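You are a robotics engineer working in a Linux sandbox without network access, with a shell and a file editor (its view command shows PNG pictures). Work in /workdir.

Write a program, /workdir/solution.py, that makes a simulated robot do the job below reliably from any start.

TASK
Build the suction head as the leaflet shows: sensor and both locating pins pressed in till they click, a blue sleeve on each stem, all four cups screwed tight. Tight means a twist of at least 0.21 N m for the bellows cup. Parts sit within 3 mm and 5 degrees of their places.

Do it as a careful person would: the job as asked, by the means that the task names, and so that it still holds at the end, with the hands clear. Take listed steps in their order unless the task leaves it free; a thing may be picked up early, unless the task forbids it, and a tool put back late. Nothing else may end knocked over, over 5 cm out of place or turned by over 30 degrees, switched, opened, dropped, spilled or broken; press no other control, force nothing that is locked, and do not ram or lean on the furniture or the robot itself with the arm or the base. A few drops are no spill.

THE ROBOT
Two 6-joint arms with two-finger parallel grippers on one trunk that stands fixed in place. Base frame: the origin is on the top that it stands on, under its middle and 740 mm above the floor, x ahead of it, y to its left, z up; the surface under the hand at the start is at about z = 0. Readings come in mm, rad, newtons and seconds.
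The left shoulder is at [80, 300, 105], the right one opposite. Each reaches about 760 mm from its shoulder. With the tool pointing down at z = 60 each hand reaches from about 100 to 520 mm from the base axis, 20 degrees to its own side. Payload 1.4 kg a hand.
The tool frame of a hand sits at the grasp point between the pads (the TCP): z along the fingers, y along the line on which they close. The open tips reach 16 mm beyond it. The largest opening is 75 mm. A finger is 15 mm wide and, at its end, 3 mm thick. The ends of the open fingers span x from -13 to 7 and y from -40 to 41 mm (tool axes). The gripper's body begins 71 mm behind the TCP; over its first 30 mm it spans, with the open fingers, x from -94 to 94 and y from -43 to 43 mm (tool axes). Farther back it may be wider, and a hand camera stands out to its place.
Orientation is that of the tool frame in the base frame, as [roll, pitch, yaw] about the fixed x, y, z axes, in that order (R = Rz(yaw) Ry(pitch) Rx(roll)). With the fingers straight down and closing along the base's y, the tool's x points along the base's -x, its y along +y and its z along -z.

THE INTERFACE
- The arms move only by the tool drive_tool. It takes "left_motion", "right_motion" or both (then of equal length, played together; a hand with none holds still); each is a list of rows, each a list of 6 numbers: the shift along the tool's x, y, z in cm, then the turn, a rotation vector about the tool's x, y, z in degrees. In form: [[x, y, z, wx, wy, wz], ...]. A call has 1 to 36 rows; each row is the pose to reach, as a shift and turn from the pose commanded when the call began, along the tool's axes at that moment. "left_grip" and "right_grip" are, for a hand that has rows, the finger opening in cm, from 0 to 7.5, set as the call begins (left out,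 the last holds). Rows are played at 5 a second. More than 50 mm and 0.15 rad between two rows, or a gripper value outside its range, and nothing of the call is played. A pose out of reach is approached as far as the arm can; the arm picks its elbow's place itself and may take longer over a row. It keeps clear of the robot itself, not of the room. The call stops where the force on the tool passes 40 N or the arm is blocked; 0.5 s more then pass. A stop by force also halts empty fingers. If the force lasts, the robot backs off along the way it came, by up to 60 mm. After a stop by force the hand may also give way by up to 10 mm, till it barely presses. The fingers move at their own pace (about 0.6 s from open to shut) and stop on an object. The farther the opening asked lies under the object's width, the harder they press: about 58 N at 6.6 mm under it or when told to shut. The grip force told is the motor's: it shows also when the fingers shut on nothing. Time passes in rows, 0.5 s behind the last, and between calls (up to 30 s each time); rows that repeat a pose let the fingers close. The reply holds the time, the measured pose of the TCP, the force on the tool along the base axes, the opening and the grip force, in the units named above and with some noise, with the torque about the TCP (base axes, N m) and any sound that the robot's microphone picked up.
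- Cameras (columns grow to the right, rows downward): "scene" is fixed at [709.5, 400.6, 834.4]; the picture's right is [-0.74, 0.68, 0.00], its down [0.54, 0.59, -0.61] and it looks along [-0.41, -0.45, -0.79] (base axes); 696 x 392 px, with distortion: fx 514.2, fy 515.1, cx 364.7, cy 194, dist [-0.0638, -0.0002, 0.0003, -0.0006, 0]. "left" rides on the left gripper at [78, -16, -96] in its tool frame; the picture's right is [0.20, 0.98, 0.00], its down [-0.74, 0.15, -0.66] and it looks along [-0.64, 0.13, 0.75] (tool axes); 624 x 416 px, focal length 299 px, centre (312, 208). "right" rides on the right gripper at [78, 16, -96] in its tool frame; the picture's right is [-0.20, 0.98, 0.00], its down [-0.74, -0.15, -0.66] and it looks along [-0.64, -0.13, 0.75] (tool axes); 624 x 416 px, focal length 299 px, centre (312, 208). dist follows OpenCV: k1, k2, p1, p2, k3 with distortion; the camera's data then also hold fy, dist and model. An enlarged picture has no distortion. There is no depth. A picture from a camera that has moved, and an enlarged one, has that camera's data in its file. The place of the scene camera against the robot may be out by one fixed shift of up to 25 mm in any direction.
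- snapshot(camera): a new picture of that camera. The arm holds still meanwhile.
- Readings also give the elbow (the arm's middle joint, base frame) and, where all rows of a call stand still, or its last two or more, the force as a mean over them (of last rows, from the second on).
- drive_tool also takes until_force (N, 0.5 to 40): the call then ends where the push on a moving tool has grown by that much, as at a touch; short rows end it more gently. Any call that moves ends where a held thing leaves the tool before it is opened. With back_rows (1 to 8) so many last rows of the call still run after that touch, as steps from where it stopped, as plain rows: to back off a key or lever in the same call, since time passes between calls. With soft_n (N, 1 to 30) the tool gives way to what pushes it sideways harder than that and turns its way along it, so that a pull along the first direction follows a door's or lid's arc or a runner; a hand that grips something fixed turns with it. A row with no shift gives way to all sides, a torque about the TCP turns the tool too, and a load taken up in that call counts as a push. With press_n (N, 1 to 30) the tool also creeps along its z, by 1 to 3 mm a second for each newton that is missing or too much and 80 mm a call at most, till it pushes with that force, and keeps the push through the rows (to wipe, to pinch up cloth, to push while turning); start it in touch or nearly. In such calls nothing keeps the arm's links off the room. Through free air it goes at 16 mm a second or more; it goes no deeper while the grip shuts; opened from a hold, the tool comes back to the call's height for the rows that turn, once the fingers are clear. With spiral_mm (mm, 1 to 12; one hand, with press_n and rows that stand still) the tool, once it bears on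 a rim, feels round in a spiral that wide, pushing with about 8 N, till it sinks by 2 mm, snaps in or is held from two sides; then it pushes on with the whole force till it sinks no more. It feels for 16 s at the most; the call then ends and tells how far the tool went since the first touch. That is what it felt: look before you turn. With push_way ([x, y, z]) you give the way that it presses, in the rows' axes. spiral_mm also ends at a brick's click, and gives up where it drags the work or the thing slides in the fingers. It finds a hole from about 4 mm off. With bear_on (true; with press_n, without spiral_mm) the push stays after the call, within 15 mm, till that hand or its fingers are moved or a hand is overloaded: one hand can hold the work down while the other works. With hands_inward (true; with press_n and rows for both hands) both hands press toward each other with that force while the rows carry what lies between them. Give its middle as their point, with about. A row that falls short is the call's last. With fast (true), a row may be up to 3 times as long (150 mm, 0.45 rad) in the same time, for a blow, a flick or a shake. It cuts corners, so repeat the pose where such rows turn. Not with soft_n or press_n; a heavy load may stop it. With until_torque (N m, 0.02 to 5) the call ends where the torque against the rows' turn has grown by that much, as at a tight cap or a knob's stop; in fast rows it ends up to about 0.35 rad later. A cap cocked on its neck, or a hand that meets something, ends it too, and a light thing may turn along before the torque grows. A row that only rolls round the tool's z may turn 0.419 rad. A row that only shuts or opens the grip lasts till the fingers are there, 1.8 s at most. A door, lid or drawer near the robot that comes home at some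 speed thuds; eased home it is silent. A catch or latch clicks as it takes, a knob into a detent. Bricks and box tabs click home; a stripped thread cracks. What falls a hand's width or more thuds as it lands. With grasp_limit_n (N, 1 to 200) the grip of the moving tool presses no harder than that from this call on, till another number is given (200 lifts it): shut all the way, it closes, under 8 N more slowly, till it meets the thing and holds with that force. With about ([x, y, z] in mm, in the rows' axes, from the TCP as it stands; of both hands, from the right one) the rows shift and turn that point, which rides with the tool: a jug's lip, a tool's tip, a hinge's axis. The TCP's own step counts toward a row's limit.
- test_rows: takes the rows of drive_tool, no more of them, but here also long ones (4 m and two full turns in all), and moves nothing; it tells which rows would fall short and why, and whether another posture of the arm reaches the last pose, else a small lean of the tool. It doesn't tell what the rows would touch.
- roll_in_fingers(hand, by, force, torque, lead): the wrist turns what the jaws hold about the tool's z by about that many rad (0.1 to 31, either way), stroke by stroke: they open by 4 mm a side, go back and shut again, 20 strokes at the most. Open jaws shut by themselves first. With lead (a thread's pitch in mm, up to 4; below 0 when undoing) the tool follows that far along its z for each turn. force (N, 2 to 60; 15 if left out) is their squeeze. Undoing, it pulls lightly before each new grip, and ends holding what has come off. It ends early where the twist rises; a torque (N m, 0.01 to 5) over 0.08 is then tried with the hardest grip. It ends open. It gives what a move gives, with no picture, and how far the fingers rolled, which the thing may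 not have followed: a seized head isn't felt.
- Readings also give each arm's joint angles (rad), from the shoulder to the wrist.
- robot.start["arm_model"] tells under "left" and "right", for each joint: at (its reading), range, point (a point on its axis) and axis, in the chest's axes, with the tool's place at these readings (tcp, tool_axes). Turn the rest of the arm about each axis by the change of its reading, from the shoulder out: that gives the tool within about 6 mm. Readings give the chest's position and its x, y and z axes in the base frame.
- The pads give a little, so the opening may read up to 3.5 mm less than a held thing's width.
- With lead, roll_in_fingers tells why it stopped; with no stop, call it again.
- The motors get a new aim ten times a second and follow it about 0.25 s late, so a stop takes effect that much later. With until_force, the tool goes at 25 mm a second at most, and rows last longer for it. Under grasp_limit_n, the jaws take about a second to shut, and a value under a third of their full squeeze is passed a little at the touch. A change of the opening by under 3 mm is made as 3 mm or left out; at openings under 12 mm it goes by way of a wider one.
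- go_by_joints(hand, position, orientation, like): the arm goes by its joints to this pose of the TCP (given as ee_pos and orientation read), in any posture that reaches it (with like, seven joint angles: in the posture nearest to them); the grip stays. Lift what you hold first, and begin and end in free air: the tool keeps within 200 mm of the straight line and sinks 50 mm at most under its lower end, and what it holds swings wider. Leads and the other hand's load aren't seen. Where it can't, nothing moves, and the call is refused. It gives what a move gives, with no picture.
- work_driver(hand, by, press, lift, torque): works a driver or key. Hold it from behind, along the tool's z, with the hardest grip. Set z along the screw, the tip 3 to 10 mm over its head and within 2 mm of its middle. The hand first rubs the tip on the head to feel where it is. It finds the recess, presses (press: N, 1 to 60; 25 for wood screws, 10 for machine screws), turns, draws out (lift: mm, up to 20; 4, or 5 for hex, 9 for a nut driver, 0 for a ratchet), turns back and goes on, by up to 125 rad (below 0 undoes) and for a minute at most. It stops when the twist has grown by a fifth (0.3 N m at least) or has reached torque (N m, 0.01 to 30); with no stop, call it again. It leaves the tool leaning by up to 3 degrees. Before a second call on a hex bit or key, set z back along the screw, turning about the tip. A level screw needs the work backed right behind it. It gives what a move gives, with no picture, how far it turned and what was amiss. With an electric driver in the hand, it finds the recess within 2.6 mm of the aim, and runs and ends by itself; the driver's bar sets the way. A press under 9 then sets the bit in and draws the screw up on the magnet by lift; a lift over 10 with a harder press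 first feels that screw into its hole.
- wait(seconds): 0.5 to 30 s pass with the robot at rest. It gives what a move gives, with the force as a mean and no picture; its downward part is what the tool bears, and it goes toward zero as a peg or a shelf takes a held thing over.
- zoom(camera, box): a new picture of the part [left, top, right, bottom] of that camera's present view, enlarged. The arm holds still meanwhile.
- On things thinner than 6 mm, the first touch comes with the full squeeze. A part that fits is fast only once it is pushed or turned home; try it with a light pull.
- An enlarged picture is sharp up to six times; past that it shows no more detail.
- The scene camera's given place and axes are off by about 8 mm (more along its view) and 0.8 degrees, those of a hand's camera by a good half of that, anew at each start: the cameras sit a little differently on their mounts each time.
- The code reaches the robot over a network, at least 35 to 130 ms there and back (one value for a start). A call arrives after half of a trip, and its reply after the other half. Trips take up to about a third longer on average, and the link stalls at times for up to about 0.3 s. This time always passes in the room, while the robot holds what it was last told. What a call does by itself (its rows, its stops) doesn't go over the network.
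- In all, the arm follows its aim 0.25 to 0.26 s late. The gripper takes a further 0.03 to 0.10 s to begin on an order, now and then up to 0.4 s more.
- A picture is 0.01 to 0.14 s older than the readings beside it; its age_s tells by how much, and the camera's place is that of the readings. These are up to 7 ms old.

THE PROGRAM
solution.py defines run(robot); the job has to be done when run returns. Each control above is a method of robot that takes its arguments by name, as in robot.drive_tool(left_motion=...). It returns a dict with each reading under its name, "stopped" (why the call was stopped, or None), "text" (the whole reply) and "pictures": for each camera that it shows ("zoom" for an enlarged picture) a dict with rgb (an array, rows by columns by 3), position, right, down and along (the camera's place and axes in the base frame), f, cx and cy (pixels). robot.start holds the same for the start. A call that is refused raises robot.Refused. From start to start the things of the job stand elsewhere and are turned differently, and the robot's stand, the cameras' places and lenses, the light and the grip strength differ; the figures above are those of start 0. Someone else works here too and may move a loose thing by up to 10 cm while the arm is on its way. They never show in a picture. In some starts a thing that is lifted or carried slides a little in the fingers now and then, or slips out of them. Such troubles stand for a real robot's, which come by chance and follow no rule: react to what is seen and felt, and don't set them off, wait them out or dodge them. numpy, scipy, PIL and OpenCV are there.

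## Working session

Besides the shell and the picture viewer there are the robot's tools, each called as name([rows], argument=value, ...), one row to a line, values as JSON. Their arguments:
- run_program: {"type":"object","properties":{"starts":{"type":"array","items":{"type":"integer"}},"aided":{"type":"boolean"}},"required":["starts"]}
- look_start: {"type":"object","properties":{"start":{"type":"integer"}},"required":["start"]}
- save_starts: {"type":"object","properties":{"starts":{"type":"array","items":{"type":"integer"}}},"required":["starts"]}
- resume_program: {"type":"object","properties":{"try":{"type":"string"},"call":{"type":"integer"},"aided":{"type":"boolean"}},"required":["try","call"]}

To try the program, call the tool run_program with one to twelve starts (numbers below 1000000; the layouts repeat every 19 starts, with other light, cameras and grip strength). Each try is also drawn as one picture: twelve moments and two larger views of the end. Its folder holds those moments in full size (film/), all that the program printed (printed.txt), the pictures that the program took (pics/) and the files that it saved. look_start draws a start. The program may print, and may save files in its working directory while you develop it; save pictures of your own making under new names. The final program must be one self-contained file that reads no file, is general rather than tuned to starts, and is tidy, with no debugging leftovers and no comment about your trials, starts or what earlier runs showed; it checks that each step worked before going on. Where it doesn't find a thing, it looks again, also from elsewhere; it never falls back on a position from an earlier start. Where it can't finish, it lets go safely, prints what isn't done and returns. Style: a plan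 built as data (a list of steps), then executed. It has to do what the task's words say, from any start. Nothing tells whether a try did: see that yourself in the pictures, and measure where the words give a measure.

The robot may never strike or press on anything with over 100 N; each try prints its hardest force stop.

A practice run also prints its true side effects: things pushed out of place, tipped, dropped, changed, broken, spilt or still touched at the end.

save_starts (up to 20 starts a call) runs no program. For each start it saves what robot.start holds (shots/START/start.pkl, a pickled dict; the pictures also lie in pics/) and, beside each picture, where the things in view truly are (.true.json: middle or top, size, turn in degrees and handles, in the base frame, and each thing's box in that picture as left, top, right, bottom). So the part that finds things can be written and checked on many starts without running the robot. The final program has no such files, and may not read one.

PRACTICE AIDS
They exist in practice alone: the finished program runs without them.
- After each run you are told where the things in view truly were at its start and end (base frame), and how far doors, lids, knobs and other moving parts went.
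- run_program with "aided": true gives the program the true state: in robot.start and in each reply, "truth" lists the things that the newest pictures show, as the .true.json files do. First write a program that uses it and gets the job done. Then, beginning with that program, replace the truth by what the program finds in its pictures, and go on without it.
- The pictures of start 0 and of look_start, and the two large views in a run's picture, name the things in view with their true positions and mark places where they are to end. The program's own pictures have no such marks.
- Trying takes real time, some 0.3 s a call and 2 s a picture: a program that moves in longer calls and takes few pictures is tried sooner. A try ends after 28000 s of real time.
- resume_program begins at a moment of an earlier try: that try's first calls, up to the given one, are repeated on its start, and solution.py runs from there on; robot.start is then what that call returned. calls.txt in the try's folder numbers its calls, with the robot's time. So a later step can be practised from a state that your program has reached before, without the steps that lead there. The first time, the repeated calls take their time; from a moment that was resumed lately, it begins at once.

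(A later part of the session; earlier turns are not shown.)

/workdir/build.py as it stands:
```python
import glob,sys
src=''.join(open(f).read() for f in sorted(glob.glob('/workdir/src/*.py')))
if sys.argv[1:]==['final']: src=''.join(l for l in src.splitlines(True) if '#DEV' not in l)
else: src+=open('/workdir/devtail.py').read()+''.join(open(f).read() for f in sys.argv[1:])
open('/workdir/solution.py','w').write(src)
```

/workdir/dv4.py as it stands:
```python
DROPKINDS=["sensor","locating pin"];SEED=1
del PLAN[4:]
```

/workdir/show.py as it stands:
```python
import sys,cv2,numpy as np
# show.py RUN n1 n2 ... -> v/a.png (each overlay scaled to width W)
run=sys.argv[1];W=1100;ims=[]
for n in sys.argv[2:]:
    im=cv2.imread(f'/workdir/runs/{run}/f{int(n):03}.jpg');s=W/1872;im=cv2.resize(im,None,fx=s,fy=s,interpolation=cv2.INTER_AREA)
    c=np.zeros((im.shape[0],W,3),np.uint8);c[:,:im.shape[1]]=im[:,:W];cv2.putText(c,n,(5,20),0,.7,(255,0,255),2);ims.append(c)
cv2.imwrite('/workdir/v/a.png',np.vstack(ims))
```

```bash
cd /workdir && cp -r src src_035 && grep -n "" runs/035_start404/log.txt | sed -n '/#145/,/checked/p' | cut -c1-190 | head -70; python show.py 035_start404 146 149
```

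```text
349:[582]   grip [ 0.84 -0.19  0.31] [ 0.01 -0.15] 0.23 72 | [  0.29  -0.76 -21.31] [-0.39 -1.02] 0.58 #145
350:[582] ! slid [  0.29  -0.76 -21.31] [-0.39 -1.02] 0.23 0.58 #146
351:[582]   plate [ 1.13 -0.59  0.06] [-0.06 -0.08 -0.18] 0.78 1068 #147
352:[582]   foot [-2.4   1.23  9.49] [ 0.99 -0.76]
353:[586]   grip [ 0.03 -0.03  0.28] [-0.31 -1.2 ] 0.68 243 | [-0.05 -0.18  0.47] [-1.28 -1.43] 0.79 #148
354:[586] ! slid [-0.05 -0.18  0.47] [-1.28 -1.43] 0.68 0.79 #149
355:[586]   plate [-0.41  0.2   0.5 ] [-0.    0.03  0.06] 0.79 788 #150
356:[586]   foot [ 2.52 -2.42  4.59] [ 0.88 -1.07]
357:[590]   grip [ 0.03 -0.03 -0.02] [-0.17 -0.  ] 0.81 292 | [ 0.03 -0.04 -0.03] [-0.25  0.01] 0.81 #151
358:[590]   plate [-0.14  0.06  0.59] [ 0.01 -0.07  0.15] 0.75 736 #152
359:[590]   foot [0.29 0.16 2.6 ] [-0.12 -0.2 ]
360:[591]   lowered 5.00 1.00 [ 0.27  0.03 -4.26] [-0.45 -0.14] [ 2.4 -0.4  2.9] 
361:[591] SETBACK cup (68, 36) a pose is out of reach
362:[592]   held 27.60 [-0.    0.28 -3.68] 
363:[598]   plate [-0.16 -0.13  0.1 ] [-0.19 -0.09 -0.01] 0.67 862 #153
364:[598]   on seat 26.32 [ 0.28 -0.17  0.91] 0.73 277 #154
365:[601]   plate [ 0.52 -0.4  -0.82] [ 0.19  0.48 -0.32] 0.67 1058 #155
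366:[607]   stroke 143.78 [-1.35  0.21 -3.89] [0.4 0.4 1.9] [ 0.07 -0.29  0.02] 28.90
367:[612]   stroke 144.13 [-3.78  1.42 -5.95] [2.1 1.1 1.3] [ 0.12 -0.07  0.06] 29.10
368:[617]   stroke 144.37 [-2.17  0.71 -3.9 ] [-0.6  0.2  1.9] [ 0.23 -0.37  0.03] 30.20
369:[622]   stroke 144.43 [-1.54  0.85 -6.52] [3.8 2.4 3.3] [-0.12  0.55  0.09] 30.70
370:[627]   stroke 144.37 [-1.91  0.55 -6.32] [-0.7  0.8  0.3] [ 0.04 -0.38  0.02] 30.70
371:[632]   stroke 143.97 [-2.08  0.7  -5.71] [1.9 0.5 1.8] [-0.09  0.19  0.03] 29.10
372:[637]   stroke 143.89 [-2.29  0.46 -6.87] [-1.6 -0.4  0.1] [ 0.38 -0.3   0.08] 28.90
373:[642]   stop d: stopped in row 23 (right hand): the t 45.62 [-0.19 -0.06 -0.09]
374:[643]   snug 41.62 43.80 0.28 [-1.6  0.4 -0.1] 
375:[644]   snug 37.62 40.70 0.42 [ 1.4 -0.3  2.2] 
376:[645]   snug 33.62 37.36 0.54 [1.5 0.1 1.1] 
377:[645] tight 1115 lean 10 idle 0.04
378:[650]   plate [ 0.68 -0.23  0.23] [ 0.01 -0.15 -0.05] 0.60 364 #156
379:[650]   on seat 22.00 [ 0.08 -0.13  0.27] 0.67 286 #157
380:[650]   on seat 22 [ 0.08 -0.13  0.27] 0.67 286 #158
381:[650]   on seat 26 [ 0.07 -0.13 -3.72] 0.67 285
382:[650]   on seat 30 [-0.89 -0.16  2.06] 0.25 106
383:[650] checked cup 0.27
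```

View /workdir/v/a.png

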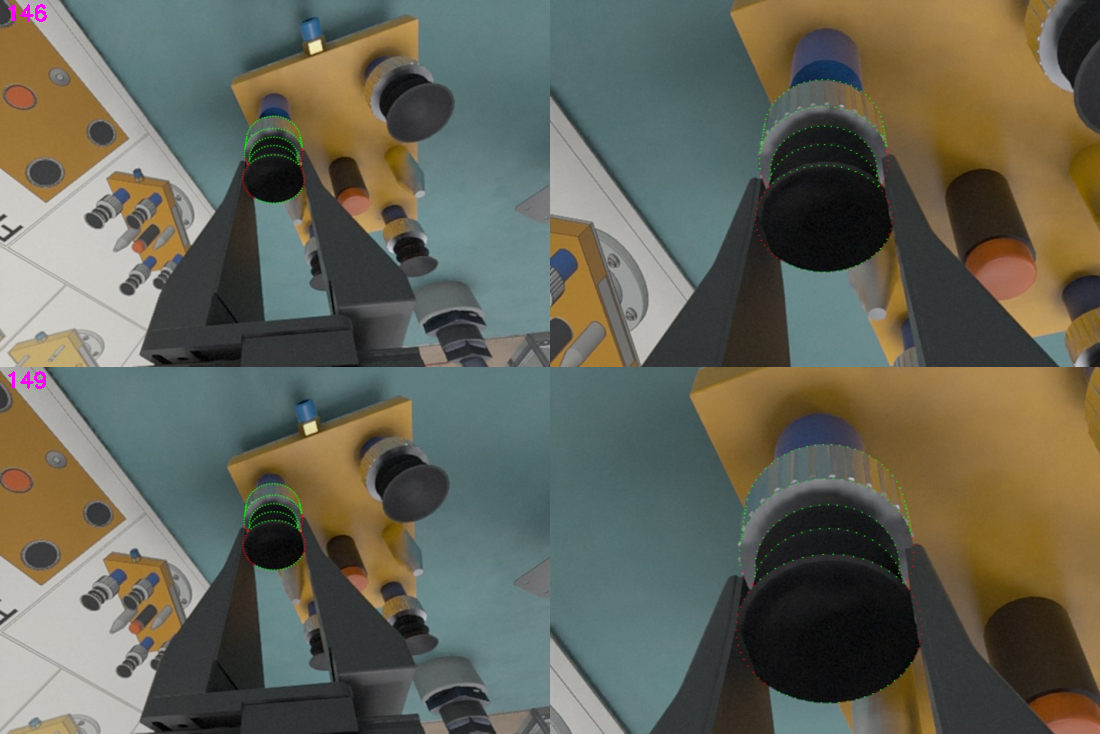

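View /workdir/runs/035_start101/film.png

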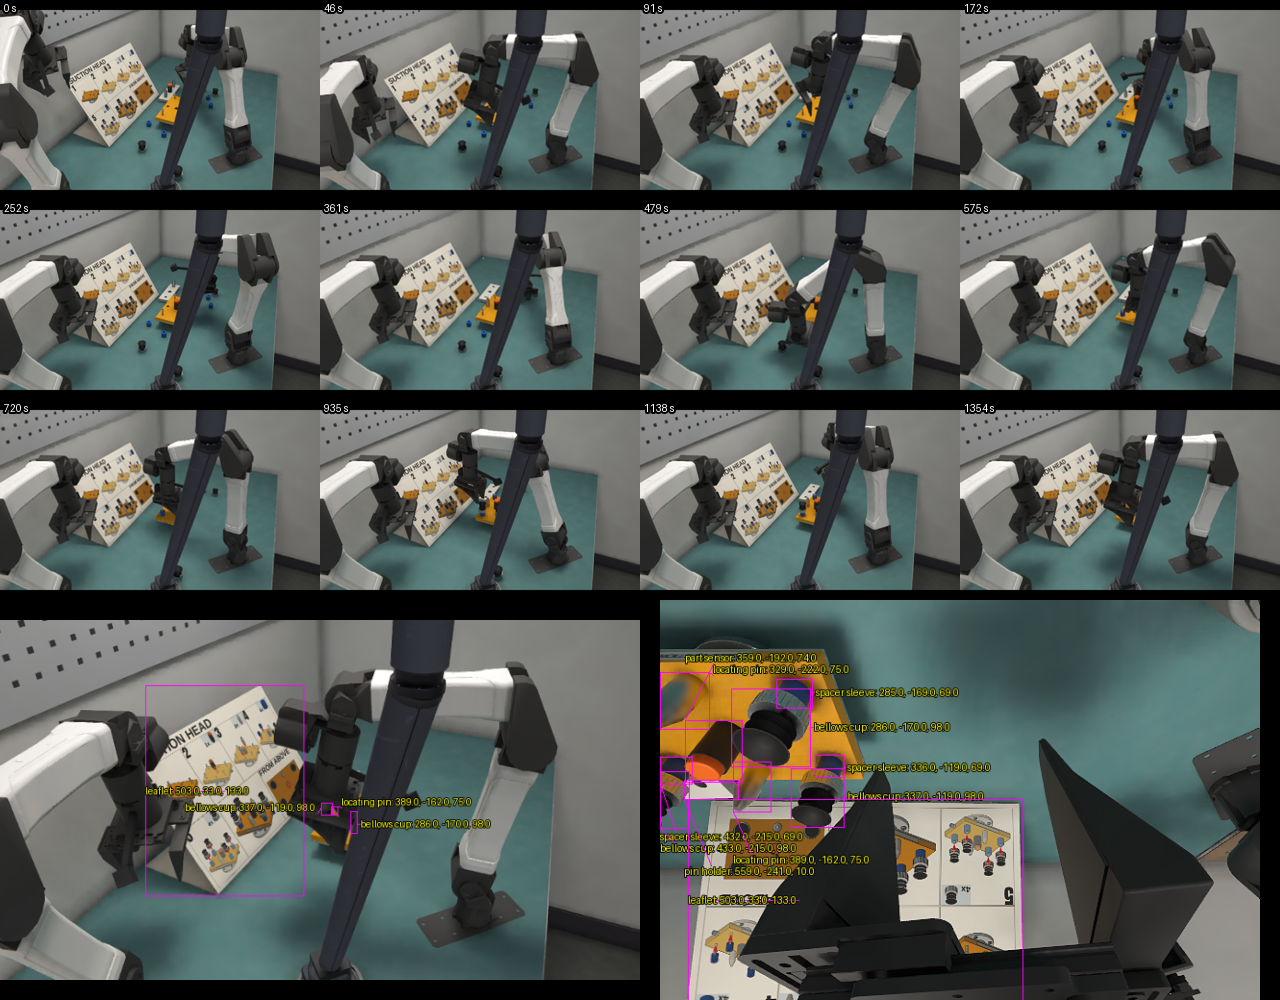

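```bash
cd /workdir && grep -c "checked" runs/035_start*/log.txt; grep -h "checked" runs/035_start101/log.txt | tr '\n' ' '; printf 'DROPKINDS=["cup","sleeve"];SEED=0\ndel PLAN[1:4]\n' > dv4.py; python build.py dv4.py dv3.py; python -c "import solution"
```

```text
runs/035_start101/log.txt:11
runs/035_start232/log.txt:11
runs/035_start255/log.txt:11
runs/035_start400/log.txt:11
runs/035_start401/log.txt:11
runs/035_start402/log.txt:11
runs/035_start403/log.txt:11
runs/035_start404/log.txt:11
runs/035_start405/log.txt:11
runs/035_start406/log.txt:11
runs/035_start407/log.txt:11
runs/035_start408/log.txt:11
[115] checked sensor -1.46 [156] checked locating pin 0.67 [187] checked locating pin 0.13 [219] checked sleeve -0.57 [260] checked sleeve 0.06 [305] checked sleeve -0.08 [340] checked sleeve -0.78 [438] checked cup 0.94 [522] checked cup 1.37 [611] checked cup 0.75 [701] checked cup 0.36 
```

run_program(starts=[0,1,2,3,5,6,7,9,11,15])

```text
start 0: the program ran to its end; ended at 1239 s after 645 calls; force stops 0; side effects: sh cup2 is still touched; picture: runs/036_start0/film.png
truly, at the start (base frame, mm): spacer sleeve middle [498.0, 76.0, 11.0], turned 171.0 degrees; spacer sleeve middle [538.0, -44.0, 11.0], turned -178.0 degrees; spacer sleeve middle [278.0, 68.0, 11.0], turned -176.0 degrees; spacer sleeve middle [211.0, 36.0, 11.0], turned -164.0 degrees; bellows cup middle [623.0, 10.0, 19.0], turned 122.0 degrees; bellows cup middle [616.0, -59.0, 19.0], turned 78.0 degrees; bellows cup middle [181.0, 94.0, 19.0], turned 69.0 degrees; bellows cup middle [87.0, 72.0, 19.0], turned 54.0 degrees; locating pin middle [260.0, -161.0, 37.0], turned 73.0 degrees; locating pin middle [154.0, -129.0, 37.0], turned 73.0 degrees; part sensor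 middle [207.0, -145.0, 36.0], turned 73.0 degrees; leaflet middle [436.0, -341.0, 133.0], turned -177.0 degrees; pin holder middle [207.0, -145.0, 10.0], turned 163.0 degrees
truly, at the end (base frame, mm): spacer sleeve middle [291.0, -32.0, 69.0], turned 119.0 degrees; spacer sleeve middle [428.0, -104.0, 69.0], turned -156.0 degrees; spacer sleeve middle [292.0, -104.0, 69.0], turned -47.0 degrees; spacer sleeve middle [428.0, -32.0, 69.0], turned 84.0 degrees; bellows cup middle [292.0, -32.0, 98.0], turned 176.0 degrees; bellows cup middle [428.0, -104.0, 98.0], turned 125.0 degrees; bellows cup middle [265.0, 15.0, 338.0], turned -66.0 degrees; bellows cup middle [428.0, -32.0, 98.0], turned 7.0 degrees; locating pin middle [260.0, -161.0, 37.0], turned 73.0 degrees; locating pin middle [154.0, -129.0, 37.0], turned 73.0 degrees; part sensor middle [207.0, -145.0, 36.0], turned 73.0 degrees; pin holder middle [207.0, -145.0, 10.0], turned 163.0 degrees; leaflet middle [436.0, -341.0, 133.0], turned -177.0 degrees
! DROP sleeve [305.  46.  88.] 0.00 : thud
SETBACK sleeve (-68, -36) dropped
lost 0.00 [120.89 -78.34  -0.19] : thud
! set down [199.72  15.23   0.  ] heading 54 tip -90
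! DROP cup [278.  69.  95.] 0.00 : thud
SETBACK cup (-68, -36) dropped
lost 0.00 [ 148.96 -101.72    6.93] : thud
SETBACK cup (68, 36) there is no place to set the cup down
SETBACK cup (68, 36) there is no place to set the cup down
SETBACK cup (68, 36) there is no place to set the cup down
SETBACK cup (68, 36) there is no place to set the cup down
SETBACK cup (68, 36) there is no place to set the cup down
SETBACK cup (68, 36) there is no place to set the cup down
SETBACK cup (68, 36) there is no place to set the cup down
SETBACK cup (68, 36) there is no place to set the cup down
SETBACK cup (68, 36) there is no place to set the cup down
SETBACK cup (68, 36) there is no place to set the cup down
Stopped: there is no place to set the cup down. Not done: screw cup 4 tight.
The hand is not clear yet: there is no place to set the cup down.
The hand is not clear yet: there is no place to set the cup down.
The hand is not clear yet: there is no place to set the cup down.
cpu 121 calls 645

start 1: the program ran to its end; ended at 1115 s after 591 calls; force stops 0; side effects: none; picture: runs/036_start1/film.png
truly, at the start (base frame, mm): spacer sleeve middle [245.0, -185.0, 11.0], turned -81.0 degrees; spacer sleeve middle [172.0, -136.0, 11.0], turned -111.0 degrees; spacer sleeve middle [320.0, -530.0, 11.0], turned -102.0 degrees; spacer sleeve middle [255.0, -426.0, 11.0], turned -53.0 degrees; bellows cup middle [366.0, -139.0, 19.0], turned 153.0 degrees; bellows cup middle [379.0, 14.0, 19.0], turned 179.0 degrees; bellows cup middle [177.0, -436.0, 19.0], turned -159.0 degrees; bellows cup middle [211.0, -547.0, 19.0], turned 164.0 degrees; locating pin middle [418.0, -363.0, 37.0], turned 162.0 degrees; locating pin middle [384.0, -468.0, 37.0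], turned 162.0 degrees; part sensor middle [401.0, -416.0, 36.0], turned 162.0 degrees; pin holder middle [401.0, -416.0, 10.0], turned -108.0 degrees
truly, at the end (base frame, mm): spacer sleeve middle [354.0, -358.0, 69.0], turned 149.0 degrees; spacer sleeve middle [354.0, -222.0, 69.0], turned -139.0 degrees; spacer sleeve middle [282.0, -222.0, 69.0], turned -69.0 degrees; spacer sleeve middle [282.0, -358.0, 69.0], turned 50.0 degrees; bellows cup middle [282.0, -222.0, 98.0], turned -156.0 degrees; bellows cup middle [354.0, -358.0, 98.0], turned -114.0 degrees; bellows cup middle [282.0, -358.0, 98.0], turned -79.0 degrees; bellows cup middle [354.0, -222.0, 98.0], turned -82.0 degrees; locating pin middle [418.0, -363.0, 37.0], turned 162.0 degrees; locating pin middle [384.0, -468.0, 37.0], turned 162.0 degrees; part sensor middle [401.0, -416.0, 36.0], turned 162.0 degrees; pin holder middle [401.0, -416.0, 10.0], turned -108.0 degrees; leaflet middle [582.0, -183.0, 133.0], turned -94.0 degrees
! DROP sleeve [ 172. -137.   49.] 0.00 
SETBACK sleeve (-68, -36) dropped
lost 0.00 [ -87.95 -107.88  -38.57] 
! DROP cup [ 282. -223.   93.] 28.60 
SETBACK cup (-68, -36) dropped
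SETBACK cup (-68, -36) the cup is not made out in the fingers
SETBACK cup (-68, -36) the cup is not made out in the fingers
! set down [189.67  27.44   0.  ] heading 68 tip 0
The suction head is built.
cpu 56 calls 591

start 2: the program ran to its end; ended at 1235 s after 776 calls; force stops 0; side effects: none; picture: runs/036_start2/film.png
truly, at the start (base frame, mm): spacer sleeve middle [222.0, -119.0, 11.0], turned -46.0 degrees; spacer sleeve middle [286.0, -8.0, 11.0], turned -46.0 degrees; spacer sleeve middle [368.0, -359.0, 11.0], turned -51.0 degrees; spacer sleeve middle [434.0, -344.0, 11.0], turned -47.0 degrees; bellows cup middle [200.0, 16.0, 19.0], turned -150.0 degrees; bellows cup middle [415.0, -467.0, 19.0], turned -100.0 degrees; bellows cup middle [570.0, -404.0, 19.0], turned -159.0 degrees; locating pin middle [490.0, -239.0, 37.0], turned -133.0 degrees; locating pin middle [570.0, -313.0, 37.0], turned -133.0 degrees; part sensor middle [530.0, -276.0, 36.0], turned -133.0 degrees; leaflet middle [490.0, 12.0, 133.0], turned -49.0 degrees
truly, at the end (base frame, mm): spacer sleeve middle [336.0, -118.0, 69.0], turned -122.0 degrees; spacer sleeve middle [382.0, -266.0, 69.0], turned -16.0 degrees; spacer sleeve middle [285.0, -170.0, 69.0], turned -10.0 degrees; spacer sleeve middle [432.0, -215.0, 69.0], turned 146.0 degrees; bellows cup middle [286.0, -170.0, 98.0], turned -173.0 degrees; bellows cup middle [337.0, -119.0, 98.0], turned 125.0 degrees; bellows cup middle [463.0, -278.0, 15.0], turned 46.0 degrees; bellows cup middle [382.0, -266.0, 98.0], turned -87.0 degrees; locating pin middle [490.0, -239.0, 37.0], turned -133.0 degrees; locating pin middle [570.0, -313.0, 37.0], turned -133.0 degrees; part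 sensor middle [530.0, -276.0, 36.0], turned -133.0 degrees; pin holder middle [530.0, -276.0, 10.0], turned -43.0 degrees; leaflet middle [490.0, 12.0, 133.0], turned -49.0 degrees
! DROP sleeve [ 436. -348.   39.] 0.00 
SETBACK sleeve (-68, -36) dropped
lost 0.00 [231.26 -22.16 -48.45] 
! DROP cup [ 394. -306.  111.] 0.00 : thud
SETBACK cup (-68, -36) dropped
lost 0.00 [172.53 -18.37  23.18] : thud
! other grasp -26 heading -12 slant 0 cost 14.83
! missed cup
! missed cup
! missed cup
! missed cup
! missed cup
! missed cup
! missed cup
SETBACK cup (-68, -36) the cup does not enter its seat
! missed cup
! missed cup
! slid [-0.09  0.01 -0.12] [-0.47  1.94] 0.69 0.69 #156
! missed cup
! missed cup
! other grasp 0 heading 181 slant 0 cost 6.79
SETBACK cup (68, 36) no cup is to be found within reach
SETBACK cup (68, 36) no cup is to be found within reach
SETBACK cup (68, 36) no cup is to be found within reach
SETBACK cup (68, 36) no cup is to be found within reach
SETBACK cup (68, 36) no cup is to be found within reach
SETBACK cup (68, 36) no cup is to be found within reach
SETBACK cup (68, 36) no cup is to be found within reach
SETBACK cup (68, 36) no cup is to be found within reach
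SETBACK cup (68, 36) no cup is to be found within reach
SETBACK cup (68, 36) no cup is to be found within reach
Stopped: no cup is to be found within reach. Not done: screw cup 4 tight.
cpu 104 calls 776

start 3: the program ran to its end; ended at 1163 s after 603 calls; force stops 0; side effects: none; picture: runs/036_start3/film.png
truly, at the start (base frame, mm): spacer sleeve middle [232.0, 283.0, 11.0], turned -150.0 degrees; spacer sleeve middle [436.0, 216.0, 11.0], turned -102.0 degrees; spacer sleeve middle [79.0, -10.0, 11.0], turned -109.0 degrees; spacer sleeve middle [188.0, 51.0, 11.0], turned -109.0 degrees; bellows cup middle [309.0, 311.0, 19.0], turned 148.0 degrees; bellows cup middle [454.0, 311.0, 19.0], turned 109.0 degrees; bellows cup middle [60.0, -147.0, 19.0], turned 116.0 degrees; bellows cup middle [93.0, -92.0, 19.0], turned 131.0 degrees; locating pin middle [298.0, -79.0, 37.0], turned 125.0 degrees; locating pin middle [208.0, -142.0, 37.0], turned 125.0 degrees; part sensor middle [253.0, -111.0, 36.0], turned 125.0 degrees; pin holder middle [253.0, -111.0, 10.0], turned -145.0 degrees; leaflet middle [578.0, 48.0, 133.0], turned -123.0 degrees
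truly, at the end (base frame, mm): spacer sleeve middle [376.0, 88.0, 69.0], turned -52.0 degrees; spacer sleeve middle [325.0, 139.0, 69.0], turned -134.0 degrees; spacer sleeve middle [279.0, -8.0, 69.0], turned 63.0 degrees; bellows cup middle [325.0, 139.0, 98.0], turned 178.0 degrees; bellows cup middle [376.0, 88.0, 98.0], turned 125.0 degrees; bellows cup middle [280.0, -8.0, 98.0], turned -128.0 degrees; bellows cup middle [229.0, 42.0, 98.0], turned 112.0 degrees; locating pin middle [298.0, -79.0, 37.0], turned 125.0 degrees; locating pin middle [208.0, -142.0, 37.0], turned 125.0 degrees; part sensor middle [253.0, -111.0, 36.0], turned 125.0 degrees; pin holder middle [253.0, -111.0, 10.0], turned -145.0 degrees; leaflet middle [578.0, 48.0, 133.0], turned -123.0 degrees
! DROP sleeve [437. 217.  33.] 0.00 
SETBACK sleeve (-68, -36) dropped
lost 0.00 [-135.28   21.86  -54.56] 
! slid [-0.21  0.1  -3.12] [0.02 0.74] 0.87 0.88 #36
! DROP cup [373. 182. 111.] 0.00 
SETBACK cup (-68, -36) dropped
lost 0.00 [-66.     4.53  22.74] 
! other grasp 28 heading -109 slant 0 cost 12.62
The suction head is built.
cpu 60 calls 603

start 5: the program ran to its end; ended at 1151 s after 605 calls; force stops 0; side effects: none; picture: runs/036_start5/film.png
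truly, at the start (base frame, mm): spacer sleeve middle [115.0, -125.0, 11.0], turned -23.0 degrees; spacer sleeve middle [371.0, -52.0, 11.0], turned -48.0 degrees; spacer sleeve middle [320.0, -431.0, 11.0], turned -51.0 degrees; spacer sleeve middle [441.0, -274.0, 11.0], turned -60.0 degrees; bellows cup middle [52.0, -77.0, 19.0], turned -101.0 degrees; bellows cup middle [311.0, 4.0, 19.0], turned -140.0 degrees; bellows cup middle [381.0, -412.0, 19.0], turned -113.0 degrees; bellows cup middle [474.0, -448.0, 19.0], turned -168.0 degrees; locating pin middle [553.0, -276.0, 37.0], turned -149.0 degrees; locating pin middle [609.0, -371.0, 37.0], turned -149.0 degrees; part sensor middle [581.0, -324.0, 36.0], turned -149.0 degrees; leaflet middle [548.0, -19.0, 133.0], turned -44.0 degrees
truly, at the end (base frame, mm): spacer sleeve middle [382.0, -266.0, 69.0], turned -118.0 degrees; spacer sleeve middle [336.0, -119.0, 69.0], turned -18.0 degrees; spacer sleeve middle [285.0, -169.0, 69.0], turned 63.0 degrees; spacer sleeve middle [432.0, -215.0, 69.0], turned 143.0 degrees; bellows cup middle [433.0, -215.0, 98.0], turned -2.0 degrees; bellows cup middle [337.0, -119.0, 98.0], turned 165.0 degrees; bellows cup middle [382.0, -266.0, 98.0], turned 66.0 degrees; bellows cup middle [286.0, -170.0, 98.0], turned -112.0 degrees; locating pin middle [553.0, -276.0, 37.0], turned -149.0 degrees; locating pin middle [609.0, -371.0, 37.0], turned -149.0 degrees; part sensor middle [581.0, -324.0, 36.0], turned -149.0 degrees; leaflet middle [548.0, -19.0, 133.0], turned -44.0 degrees; pin holder middle [581.0, -324.0, 10.0], turned -59.0 degrees
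! DROP sleeve [ 115. -127.   54.] 0.00 
SETBACK sleeve (-68, -36) dropped
lost 0.00 [-152.36  -84.35  -33.51] 
! DROP cup [ 364. -322.   97.] 0.00 
SETBACK cup (-68, -36) dropped
lost 0.00 [162.77 -51.8    8.7 ] 
! other grasp 0 heading 141 slant 0 cost 6.68
The suction head is built.
cpu 69 calls 605

start 6: the program ran to its end; ended at 1130 s after 566 calls; force stops 0; side effects: none; picture: runs/036_start6/film.png
truly, at the start (base frame, mm): spacer sleeve middle [273.0, -99.0, 11.0], turned -34.0 degrees; spacer sleeve middle [360.0, -63.0, 11.0], turned -21.0 degrees; spacer sleeve middle [377.0, -381.0, 11.0], turned -45.0 degrees; spacer sleeve middle [445.0, -405.0, 11.0], turned -19.0 degrees; bellows cup middle [231.0, 4.0, 19.0], turned -97.0 degrees; bellows cup middle [70.0, -73.0, 19.0], turned -151.0 degrees; bellows cup middle [463.0, -456.0, 19.0], turned -140.0 degrees; bellows cup middle [525.0, -422.0, 19.0], turned -144.0 degrees; locating pin middle [520.0, -202.0, 37.0], turned -134.0 degrees; locating pin middle [599.0, -279.0, 37.0], turned -134.0 degrees; part sensor middle [559.0, -241.0, 36.0], turned -134.0 degrees; pin holder middle [559.0, -241.0, 10.0], turned -44.0 degrees; leaflet middle [503.0, 33.0, 133.0], turned -47.0 degrees
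truly, at the end (base frame, mm): spacer sleeve middle [433.0, -215.0, 69.0], turned 16.0 degrees; spacer sleeve middle [381.0, -265.0, 69.0], turned -124.0 degrees; spacer sleeve middle [285.0, -170.0, 69.0], turned 16.0 degrees; spacer sleeve middle [336.0, -119.0, 69.0], turned -18.0 degrees; bellows cup middle [433.0, -215.0, 98.0], turned 39.0 degrees; bellows cup middle [337.0, -119.0, 98.0], turned -78.0 degrees; bellows cup middle [286.0, -170.0, 98.0], turned -36.0 degrees; bellows cup middle [382.0, -266.0, 98.0], turned -68.0 degrees; locating pin middle [520.0, -202.0, 37.0], turned -134.0 degrees; locating pin middle [599.0, -279.0, 37.0], turned -134.0 degrees; part sensor middle [559.0, -241.0, 36.0], turned -134.0 degrees; leaflet middle [503.0, 33.0, 133.0], turned -47.0 degrees; pin holder middle [559.0, -241.0, 10.0], turned -44.0 degrees
! DROP sleeve [ 379. -382.   54.] 0.00 
SETBACK sleeve (-68, -36) dropped
lost 0.00 [215.81 -84.79 -32.77] 
! other grasp -14 heading 61 slant 18 cost 12.68
! DROP cup [ 368. -443.   47.] 0.00 
SETBACK cup (-68, -36) dropped
lost 0.00 [ 252.16 -134.37  -40.1 ] 
! other grasp 20 heading -15 slant 0 cost 9.81
The suction head is built.
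cpu 69 calls 566

start 7: the program ran to its end; ended at 1250 s after 687 calls; force stops 0; side effects: none; picture: runs/036_start7/film.png
truly, at the start (base frame, mm): spacer sleeve middle [201.0, -129.0, 11.0], turned -42.0 degrees; spacer sleeve middle [139.0, -178.0, 11.0], turned -29.0 degrees; spacer sleeve middle [314.0, -334.0, 11.0], turned -45.0 degrees; spacer sleeve middle [456.0, -367.0, 11.0], turned -17.0 degrees; bellows cup middle [211.0, 18.0, 19.0], turned -136.0 degrees; bellows cup middle [91.0, -41.0, 19.0], turned -154.0 degrees; bellows cup middle [367.0, -420.0, 19.0], turned -138.0 degrees; bellows cup middle [517.0, -451.0, 19.0], turned -105.0 degrees; locating pin middle [485.0, -225.0, 37.0], turned -139.0 degrees; locating pin middle [557.0, -308.0, 37.0], turned -139.0 degrees; part sensor middle [521.0, -266.0, 36.0], turned -139.0 degrees; leaflet middle [502.0, 9.0, 133.0], turned -36.0 degrees
truly, at the end (base frame, mm): spacer sleeve middle [286.0, -169.0, 69.0], turned -70.0 degrees; spacer sleeve middle [336.0, -119.0, 69.0], turned -29.0 degrees; spacer sleeve middle [382.0, -265.0, 69.0], turned 21.0 degrees; spacer sleeve middle [433.0, -214.0, 69.0], turned 26.0 degrees; bellows cup middle [337.0, -119.0, 98.0], turned -148.0 degrees; bellows cup middle [433.0, -215.0, 98.0], turned 126.0 degrees; bellows cup middle [286.0, -170.0, 98.0], turned -14.0 degrees; bellows cup middle [382.0, -266.0, 98.0], turned 33.0 degrees; locating pin middle [485.0, -225.0, 37.0], turned -139.0 degrees; locating pin middle [557.0, -308.0, 37.0], turned -139.0 degrees; part sensor middle [521.0, -266.0, 36.0], turned -139.0 degrees; pin holder middle [521.0, -266.0, 10.0], turned -49.0 degrees; leaflet middle [502.0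, 9.0, 133.0], turned -36.0 degrees
! DROP sleeve [ 456. -370.   67.] 0.00 
SETBACK sleeve (-68, -36) dropped
lost 0.00 [263.2  -20.46 -20.07] 
! set down [105.5   63.01   0.  ] heading 83 tip -90
! set down [ 268.83 -338.92    0.  ] heading -71 tip -18
! DROP cup [ 368. -423.   57.] 0.00 
SETBACK cup (-68, -36) dropped
lost 0.00 [ 237.73 -120.75  -31.3 ] 
! other grasp 36 heading 155 slant 0 cost 14.93
! slid [ 1.98 -0.14 -0.39] [-0.02  0.2 ] 0.59 0.60 #122
The suction head is built.
cpu 68 calls 687

start 9: the program ran to its end; ended at 443 s after 315 calls; force stops 0; side effects: sh cup1 is still touched; picture: runs/036_start9/film.png
truly, at the start (base frame, mm): spacer sleeve middle [226.0, -154.0, 11.0], turned -63.0 degrees; spacer sleeve middle [322.0, -45.0, 11.0], turned -62.0 degrees; spacer sleeve middle [443.0, -289.0, 11.0], turned -78.0 degrees; spacer sleeve middle [417.0, -380.0, 11.0], turned -83.0 degrees; bellows cup middle [247.0, -29.0, 19.0], turned -117.0 degrees; bellows cup middle [128.0, 9.0, 19.0], turned -170.0 degrees; bellows cup middle [553.0, -417.0, 19.0], turned -129.0 degrees; locating pin middle [509.0, -256.0, 37.0], turned -140.0 degrees; locating pin middle [580.0, -340.0, 37.0], turned -140.0 degrees; part sensor middle [544.0, -298.0, 36.0], turned -140.0 degrees; leaflet middle [586.0, -51.0, 133.0], turned -41.0 degrees
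truly, at the end (base frame, mm): spacer sleeve middle [382.0, -265.0, 69.0], turned 24.0 degrees; spacer sleeve middle [432.0, -214.0, 69.0], turned -62.0 degrees; bellows cup middle [247.0, -29.0, 19.0], turned -117.0 degrees; bellows cup middle [165.0, 64.0, 19.0], turned -92.0 degrees; bellows cup middle [456.0, -435.0, 19.0], turned -163.0 degrees; bellows cup middle [553.0, -417.0, 19.0], turned -129.0 degrees; locating pin middle [509.0, -256.0, 37.0], turned -140.0 degrees; locating pin middle [580.0, -340.0, 37.0], turned -140.0 degrees; part sensor middle [544.0, -298.0, 36.0], turned -140.0 degrees; leaflet middle [586.0, -51.0, 133.0], turned -41.0 degrees
! DROP sleeve [ 390. -308.  103.] 0.00 : thud
SETBACK sleeve (-68, -36) dropped
lost 0.00 [172.14 -23.99  14.77] : thud
! DROP cup [132.  15.  26.] 27.80 
SETBACK cup (-68, -36) dropped
SETBACK cup (-68, -36) the cup is not made out in the fingers
SETBACK cup (-68, -36) the cup is not made out in the fingers
! set down [165.73  66.11   0.  ] heading 158 tip 0
SETBACK cup (-68, -36) something holds the right hand back
SETBACK cup (-68, -36) the cup is not made out in the fingers
SETBACK cup (-68, -36) the cup is not made out in the fingers
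! set down [165.73  66.11   0.  ] heading 158 tip 0
SETBACK cup (-68, -36) something holds the right hand back
SETBACK cup (-68, -36) the cup is not made out in the fingers
SETBACK cup (-68, -36) the cup is not made out in the fingers
! set down [165.73  66.11   0.  ] heading 158 tip 0
SETBACK cup (-68, -36) something holds the right hand back
Stopped: something holds the right hand back. Not done: screw cup 1 tight, screw cup 2 tight, screw cup 3 tight, screw cup 4 tight.
! set down [165.73  66.11   0.  ] heading 158 tip 0
The hand is not clear yet: something holds the right hand back.
! set down [165.73  66.11   0.  ] heading 158 tip 0
The hand is not clear yet: something holds the right hand back.
! set down [165.73  66.11   0.  ] heading 158 tip 0
The hand is not clear yet: something holds the right hand back.
cpu 52 calls 315

start 11: the program ran to its end; ended at 1159 s after 610 calls; force stops 0; side effects: none; picture: runs/036_start11/film.png
truly, at the start (base frame, mm): spacer sleeve middle [149.0, -120.0, 11.0], turned -73.0 degrees; spacer sleeve middle [307.0, -35.0, 11.0], turned -55.0 degrees; spacer sleeve middle [302.0, -394.0, 11.0], turned -73.0 degrees; spacer sleeve middle [342.0, -326.0, 11.0], turned -33.0 degrees; bellows cup middle [49.0, -129.0, 19.0], turned -123.0 degrees; bellows cup middle [114.0, -9.0, 19.0], turned -171.0 degrees; bellows cup middle [359.0, -447.0, 19.0], turned -147.0 degrees; bellows cup middle [530.0, -407.0, 19.0], turned -152.0 degrees; locating pin middle [489.0, -251.0, 37.0], turned -129.0 degrees; locating pin middle [574.0, -320.0, 37.0], turned -129.0 degrees; part sensor middle [531.0, -286.0, 36.0], turned -129.0 degrees; leaflet middle [558.0, -62.0, 133.0], turned -42.0 degrees
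truly, at the end (base frame, mm): spacer sleeve middle [433.0, -215.0, 69.0], turned -55.0 degrees; spacer sleeve middle [337.0, -118.0, 69.0], turned -136.0 degrees; spacer sleeve middle [285.0, -169.0, 69.0], turned -39.0 degrees; spacer sleeve middle [382.0, -266.0, 69.0], turned 71.0 degrees; bellows cup middle [382.0, -266.0, 98.0], turned -134.0 degrees; bellows cup middle [337.0, -119.0, 98.0], turned -134.0 degrees; bellows cup middle [286.0, -170.0, 98.0], turned -20.0 degrees; bellows cup middle [433.0, -215.0, 98.0], turned 69.0 degrees; locating pin middle [489.0, -251.0, 37.0], turned -129.0 degrees; part sensor middle [531.0, -286.0, 36.0], turned -129.0 degrees; pin holder middle [531.0, -286.0, 10.0], turned -39.0 degrees; leaflet middle [558.0, -62.0, 133.0], turned -42.0 degrees
SETBACK sleeve (-68, -36) the sleeve is no longer under the fingers
! DROP sleeve [ 307. -382.   81.] 0.00 
SETBACK sleeve (-68, -36) dropped
lost 0.00 [ 162.2  -135.78   -7.5 ] 
! slid [-2.83  0.01 -0.42] [0.42 2.31] 0.96 0.98 #44
! DROP cup [ 362. -419.   83.] 0.00 
SETBACK cup (-68, -36) dropped
lost 0.00 [ 228.2  -122.52   -5.15] 
! slid [ 0.44 -0.16 -3.26] [-0.09 -0.53] 0.85 0.86 #128
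The suction head is built.
cpu 59 calls 610

start 15: the program ran to its end; ended at 1123 s after 560 calls; force stops 0; side effects: none; picture: runs/036_start15/film.png
truly, at the start (base frame, mm): spacer sleeve middle [196.0, -147.0, 11.0], turned -74.0 degrees; spacer sleeve middle [255.0, -95.0, 11.0], turned -18.0 degrees; spacer sleeve middle [473.0, -392.0, 11.0], turned -76.0 degrees; spacer sleeve middle [432.0, -322.0, 11.0], turned -20.0 degrees; bellows cup middle [119.0, -174.0, 19.0], turned -173.0 degrees; bellows cup middle [306.0, -22.0, 19.0], turned -160.0 degrees; bellows cup middle [587.0, -414.0, 19.0], turned -107.0 degrees; bellows cup middle [525.0, -453.0, 19.0], turned -162.0 degrees; locating pin middle [475.0, -232.0, 37.0], turned -104.0 degrees; locating pin middle [582.0, -258.0, 37.0], turned -104.0 degrees; part sensor middle [528.0, -245.0, 36.0], turned -104.0 degrees; leaflet middle [517.0, 34.0, 133.0], turned -44.0 degrees
truly, at the end (base frame, mm): spacer sleeve middle [432.0, -215.0, 69.0], turned -110.0 degrees; spacer sleeve middle [382.0, -265.0, 69.0], turned -78.0 degrees; spacer sleeve middle [336.0, -119.0, 69.0], turned -48.0 degrees; spacer sleeve middle [286.0, -170.0, 69.0], turned 62.0 degrees; bellows cup middle [337.0, -119.0, 98.0], turned -124.0 degrees; bellows cup middle [286.0, -170.0, 98.0], turned -112.0 degrees; bellows cup middle [433.0, -215.0, 98.0], turned -27.0 degrees; bellows cup middle [382.0, -266.0, 98.0], turned -85.0 degrees; locating pin middle [475.0, -232.0, 37.0], turned -104.0 degrees; locating pin middle [582.0, -258.0, 37.0], turned -104.0 degrees; part sensor middle [528.0, -245.0, 36.0], turned -104.0 degrees; pin holder middle [528.0, -245.0, 10.0], turned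 -14.0 degrees; leaflet middle [517.0, 34.0, 133.0], turned -44.0 degrees
! DROP sleeve [ 240. -152.  101.] 0.00 : thud
SETBACK sleeve (-68, -36) dropped
lost 0.00 [-44.64 -19.03  12.63] : thud
SETBACK sleeve (68, -36) the sleeve is no longer under the fingers
! DROP cup [308. -21.  61.] 0.00 
SETBACK cup (-68, -36) dropped
lost 0.00 [-89.94 119.43 -27.09] 
! other grasp 20 heading -18 slant 0 cost 9.83
The suction head is built.
cpu 56 calls 560
```

```bash
cd /workdir && L=runs/036_start0/log.txt; n=$(grep -n "no place to set" $L | head -1 | cut -d: -f1); grep -n "recognised" $L | cut -c1-190 | tail -5; sed -n "$((n-9)),$((n+1))p" $L | cut -c1-190; echo; L=runs/036_start2/log.txt; n=$(grep -n "missed cup" $L | head -1 | cut -d: -f1); sed -n "$((n-22)),$((n+12))p" $L | cut -c1-170; echo;  L=runs/036_start9/log.txt; n=$(grep -n "DROP cup" $L | head -1 | cut -d: -f1); sed -n "$((n)),$((n+12))p" $L | cut -c1-170
```

```text
20:[34] recognised sensor [ 362. -107.   58.] [ 368. -120.   59.] [(0.22, 31, 91, 90), (0.19, 30, 113, 90), (0.15, 24, 318, 90)] #15
21:[35] recognised sensor [ 338. -110.   58.] [ 354. -127.   58.] [(0.26, 40, 70, 90), (0.24, 32, 107, 90), (0.18, 25, 92, 90)] #16
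37:[66] recognised sleeve [365. 115.   0.] [365. 117.  -1.] [(0.93, 104, 235, 90), (0.93, 104, 235, 90), (0.91, 86, 55, 90)] #22
199:[318] recognised cup [291.  37.   0.] [276.  15.  -2.] [(0.29, 61, 324, 90), (0.27, 57, 349, 90), (0.27, 55, 30, 90)] #96
200:[319] recognised cup [279.  16.   0.] [268.  10.   1.] [(0.88, 144, 0, 180), (0.35, 65, 0, 0), (0.33, 71, 216, 90)] #97
[607]   on seat 22.00 [0.28 0.05 0.61] 0.80 324 #139
[607] checked cup 0.61
[608] leaflet 0.57 [ 438. -348.] -175.50
[608] cup left [268.  10.   0.] lean -132 tip 180 slant 0 heading -66 cost 64.27
[612]   part cup [268.14  10.2    0.43] 3.14 [-1.51  1.55 -0.54 -0.  ] 0.76 221 #140
[618]   part cup [266.63  11.75  -0.54] 3.14 [-0.5   0.38 -0.74  0.  ] 0.77 323 #141
[618]   poised [-0.11  0.48 -0.46]
[619]   down [-0.3   0.15 -0.26] [0.2 1.5 0.9]
[620]   closed 31.10 [0.  0.1 1.3]
[621] SETBACK cup (68, 36) there is no place to set the cup down
[622]   held 31.10 [  26.02 -117.09   29.5 ] 

[260]   down [-0.9  -0.31 -0.61] [-1.1 -0.3  0.3]
[261]   closed 28.70 [-0.1 -1.1  0.5]
[265]   grip [-0.03  0.14 -0.06] [-0.38 -0.04] 0.65 175 | [-0.05  0.05 -0.07] [-0.61  0.02] 0.69 #73
[265]   plate [ 0.24 -1.87 -0.57] [-0.18 -0.13 -0.43] 0.84 252 #74
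[265]   foot [-0.18  0.35 30.45] [-0.18  0.7 ]
[269]   grip [-0.03  0.13 -0.08] [-0.41  0.  ] 0.66 178 | [-0.04  0.09 -0.08] [-0.54  0.02] 0.69 #75
[269]   plate [-1.23 -1.01 -0.3 ] [-0.18 -0.07 -0.12] 0.85 208 #76
[269]   foot [ 1.79 -1.22  3.46] [-0.23 -0.04]
[273]   grip [-0.06  0.2  -0.04] [-0.28  0.03] 0.66 177 | [-0.06  0.09 -0.08] [-0.54  0.07] 0.69 #77
[273]   plate [-1.17 -0.77 -0.22] [-0.13 -0.12 -0.14] 0.83 199 #78
[273]   foot [ 0.2  -0.97  2.78] [-0.21 -0.4 ]
[277]   grip [-0.05  0.16 -0.06] [-0.34  0.04] 0.68 181 | [-0.04  0.1  -0.09] [-0.52  0.05] 0.69 #79
[277]   plate [-0.8  -1.03 -0.18] [-0.1  -0.18 -0.21] 0.83 199 #80
[277]   foot [-0.75 -1.24  3.9 ] [0.17 0.19]
[281]   grip [-0.06  0.15 -0.02] [-0.36  0.01] 0.66 178 | [-0.06  0.1  -0.04] [-0.53  0.03] 0.69 #81
[281]   plate [-1.09 -0.9  -0.79] [-0.16 -0.1  -0.24] 0.82 199 #82
[281]   foot [ 0.2  -1.02  2.57] [-0.18  0.22]
[285]   grip [-0.03  0.14 -0.03] [-0.4  -0.03] 0.68 183 | [-0.04  0.12 -0.05] [-0.48 -0.01] 0.68 #83
[285]   plate [-1.19 -0.77 -0.44] [-0.22 -0.14 -0.07] 0.82 202 #84
[285]   foot [2.66 2.78 4.11] [-0.52 -0.24]
[288]   lowered 5.00 1.00 [ 0.61 -0.32 -2.82] [-0.26 -0.09] [ 3.2 -1.3  5.4] 
[289]   lowered 8.00 1.00 [ 0.63 -0.18 -2.94] [-0.32 -0.09] [ 3.  -1.3  7.1] 
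[289] ! missed cup
[290]   lowered -8.00 0.00 [2.4  1.19 8.51] [-0.85 -0.68] [-0.1 -0.4 -0.8] 
[294]   grip [-0.06  0.12 -0.06] [-0.4   0.65] 0.67 183 | [ 2.91 -0.33 -5.16] [ 0.26 -1.36] 0.48 #85
[294]   plate [-0.61 -1.89 -0.75] [ 0.03 -0.24 -0.37] 0.82 227 #86
[294]   foot [ 0.57  1.19 32.85] [ 0.36 -0.44]
[298]   grip [-0.06  0.12 -0.05] [-0.39  0.63] 0.68 185 | [-0.06  0.06 -0.07] [-0.56  0.67] 0.67 #87
[298]   plate [-1.02 -0.79 -0.5 ] [-0.12 -0.25 -0.25] 0.83 202 #88
[298]   foot [ 0.35 -1.99  3.2 ] [0.07 0.  ]
[302]   grip [-0.05  0.11 -0.05] [-0.41  0.64] 0.67 183 | [-0.06  0.07 -0.05] [-0.54  0.65] 0.69 #89
[302]   plate [-1.34 -0.79 -0.68] [-0.22 -0.09 -0.14] 0.83 200 #90
[302]   foot [ 0.44 -0.79  1.47] [0.1  0.17]
[306]   grip [-0.04  0.11 -0.02] [-0.43  0.59] 0.69 189 | [-0.05  0.06 -0.03] [-0.57  0.62] 0.69 #91
[306]   plate [-1.24 -0.79 -0.92] [-0.12 -0.22 -0.2 ] 0.82 195 #92

[237] ! DROP cup [132.  15.  26.] 27.80 
[237] SETBACK cup (-68, -36) dropped
[238]   held 27.80 [-239.44   17.72  -61.62] 
[243]   grip [-0.12 -0.08  0.01] [ 0.05 -0.32] 0.18 58 | [ -1.97   0.06 -10.67] [-0.12 -7.05] 0.48 #73
[243] SETBACK cup (-68, -36) the cup is not made out in the fingers
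[244]   held 27.80 [-0.57 -1.08 28.99] 
[248]   grip [-0.83  0.07 -0.73] [ 0.09 -0.35] 0.24 77 | [ -2.03   0.16 -10.17] [-0.2  -5.05] 0.43 #74
[248] SETBACK cup (-68, -36) the cup is not made out in the fingers
[249]   held 27.80 [-2.8  -0.7  31.22] 
[250] ! set down [165.73  66.11   0.  ] heading 158 tip 0
[253]   grip [-0.8  -0.01 -1.03] [0.02 0.1 ] 0.19 60 | [ -1.81   0.06 -11.05] [-0.14 -6.93] 0.39 #75
[255] SETBACK cup (-68, -36) something holds the right hand back
[256]   held 27.70 [-247.3    79.49  -62.61] 
```

```bash
cd /workdir && cat q16.py; python q16.py 033 035 036 2>&1 | cut -c1-250 | tail -30; python show.py 036_start2 80; cat t8.py
```

```text
import glob,re,numpy as np,sys
out={}
for f in sorted(sum([glob.glob(f'runs/{r}_*/log.txt') for r in sys.argv[1:]],[])):
    L=open(f).read().split('\n');kind=None
    for i,l in enumerate(L):
        m=re.match(r'\[\d+\] (sensor|locating pin|sleeve|cup) (left|right) .*lean (-?\d+)',l)
        if m: kind=m[1];lean=m[3]
        if ' grip ' in l: g=re.findall(r'\[([^\]]*)\]',l)[1:]
        if 'lowered 5.00' in l:
            v=re.findall(r'\[([^\]]*)\]',l);z=float(v[1].split()[2]);miss='missed' in L[i+1]
            out.setdefault(kind,[]).append((z,miss,f[5:-8],lean,v[1],v[3],g))
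for k,v in out.items():
    print(k,np.sort([round(-e[0],1) for e in v]))
    for e in v:
        if e[1]:print('   ',*e[2:6],'|',*e[6],sep=' ; ')
locating pin [0.3 2.5 2.6 2.7 3.  3.  3.  3.  3.1 3.1 3.2 3.2 3.2 3.2 3.3 3.3 3.3 3.3
 3.3 3.4 3.4 3.4 3.4 3.4 3.4 3.4 3.5 3.5 3.5 3.5 3.6 3.7 3.7 3.7 3.8 3.9
 3.9 3.9 4.  4.  4.  4.1 4.3 4.4 4.4 4.4 4.7 4.8 5. ]
sleeve [-1.3 -1.  -0.8 -0.7  3.4  3.5  3.6  3.9  4.4  4.4  4.5  4.5  4.5  4.6
  4.6  4.6  4.7  4.8  4.9  4.9  4.9  5.   5.   5.   5.   5.1  5.1  5.1
  5.2  5.2  5.2  5.2  5.2  5.2  5.3  5.3  5.4  5.4  5.4  5.4  5.5  5.5
  5.6  5.6  5.7  5.7  5.7  5.8  5.8  5.8  5.8  5.9  5.9  5.9  5.9  6.
  6.   6.   6.   6.   6.1  6.1  6.1  6.2  6.2  6.2  6.2  6.2  6.2  6.2
  6.2  6.2  6.2  6.3  6.3  6.3  6.4  6.5  6.5  6.6  6.6  6.6  6.6  6.7
  6.7  6.7  6.8  6.8  6.8  6.8  6.8  6.9  6.9  7.   7.   7.   7.   7.
  7.1  7.1  7.1  7.1  7.1  7.1  7.1  7.2  7.2  7.2  7.2  7.2  7.2  7.3
  7.3  7.4  7.4  7.5  7.5  7.5  7.6  7.6  7.7  7.8  7.9  7.9  7.9  7.9
  7.9  8.   8.   8.   8.1  8.3  8.5  8.5  8.5  8.6  8.7  8.8  8.8 10.9]
    ; 035_start407 ; 0 ;  0.12 -1.94  0.98 ; 0.  1.9 5.4 ; | ;  0.13 -0.14 -0.89 ; 0.08 0.23 ;  0.19 -0.15 -0.96 ; 0.12 0.25
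cup [-3.6 -3.2 -3.  -2.6 -2.6 -2.4 -2.4 -2.3 -2.2 -2.1 -1.8 -1.7 -1.2 -1.2
 -1.1 -1.1 -1.1 -0.9 -0.5 -0.4  0.1  0.1  0.3  0.4  0.5  1.1  1.3  1.4
  1.9  2.1  2.1  2.2  2.3  2.4  2.5  2.5  2.5  2.6  2.7  2.8  3.   3.1
  3.3  3.3  3.4  3.4  3.5  3.5  3.5  3.6  3.6  3.6  3.6  3.6  3.7  3.7
  3.7  3.7  3.7  3.7  3.7  3.7  3.8  3.8  3.8  3.8  3.8  3.8  3.8  3.8
  3.8  3.8  3.9  3.9  3.9  3.9  3.9  3.9  3.9  3.9  3.9  3.9  4.   4.
  4.   4.   4.   4.   4.   4.   4.   4.   4.   4.1  4.1  4.1  4.1  4.1
  4.1  4.1  4.1  4.1  4.1  4.2  4.2  4.2  4.2  4.2  4.2  4.2  4.2  4.2
  4.2  4.2  4.2  4.2  4.2  4.2  4.3  4.3  4.3  4.3  4.3  4.3  4.3  4.3
  4.3  4.3  4.4  4.4  4.4  4.4  4.4  4.4  4.5  4.5  4.5  4.5  4.5  4.5
  4.5  4.5  4.5  4.5  4.6  4.6  4.6  4.6  4.7  4.7  4.7  4.7  4.7  4.7
  4.7  4.7  4.8  4.8  4.8  4.8  4.8  4.9  4.9  4.9  5.   5.   5.1  5.2
  5.3]
    ; 033_start224 ; 28 ;  0.54 -0.83  1.17 ; 1.1 0.3 2.3 ; | ;  0.53 -0.01 -0.69 ; -0.01 -0.77 ;  0.77  0.05 -0.65 ;  0.11 -1.64
    ; 036_start2 ; 0 ;  1.02 -0.52  2.32 ;  3.6 -0.9  7.8 ; | ; -0.09  0.09 -0.04 ; -0.31  1.02 ; -0.07  0.05 -0.08 ; -0.42  1.03
    ; 036_start2 ; 0 ; -4.09  0.33  3.58 ;  2.7 -3.3  5.7 ; | ; -0.08  0.06 -0.12 ; -0.23  1.11 ; -0.09  0.02 -0.12 ; -0.35  1.14
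from t3 import *
names={'s':SENSORS,'p':PINS,'v':SLEEVES,'c':CUPS};kind=names[sys.argv[1]];rng=np.random.default_rng(int(sys.argv[2]));res=[]
for s in [int(a) for a in sys.argv[3:]] or range(19):
  for rep in range(2):
    J,B,main=world(s);steps=[st for st in PLAN[1:] if st.kind is kind];st=steps[rng.integers(len(steps))]
    for e in PLAN[1:PLAN.index(st)]:
        B.built[e.key]=e.kind.home;c=[p for p in B.parts if p.kind is e.kind]
        if c:B.ground.append(c[0].spot[:2]);B.parts.remove(c[0])
    c=[p for p in B.parts if p.kind is kind]
    if not c: continue
    src=c[rng.integers(len(c))];B.parts.remove(src);B.ground.append(src.spot[:2]);O=B.obstacles()
    while True:
        part=Part(kind,np.r_[src.spot[:2]+rng.normal(size=2)*45,0],1,rng.uniform(0,6.28),np.pi/2)
        if O.distance(part.hull()).min()>0:break
    B.parts=[p for p in B.parts if p.kind is not kind]+[part];o=[];t0=time.time();ok=False
    for k in range(4):
        g=J.choose(st)
        if not g:o.append('NONE');break
        a=g.arm;a.sightings=[1];c=J.best_heading(a,st,g.grip)[0];o.append(f"{a.hand[0]}{lean_of(g.grip)/DEG:.0f}:{g.cost:.0f}/{c:.0f}")
        if c<np.inf:ok=True;break
        B.parts.remove(g.part);a.held,a.grip=g.part,g.grip
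        try:w=J.way_to_set_down(a,st)
        except Setback:o.append('NOPLACE');break
        a.held=None;B.parts.append(w.part);o.append(f'down{w.tip/DEG:.0f}')
    res.append(ok);print(s,part.spot[:2].round(),round(part.heading/DEG),' '.join(o),f'{time.time()-t0:.0f}s',flush=True)
print(np.mean(res))
```

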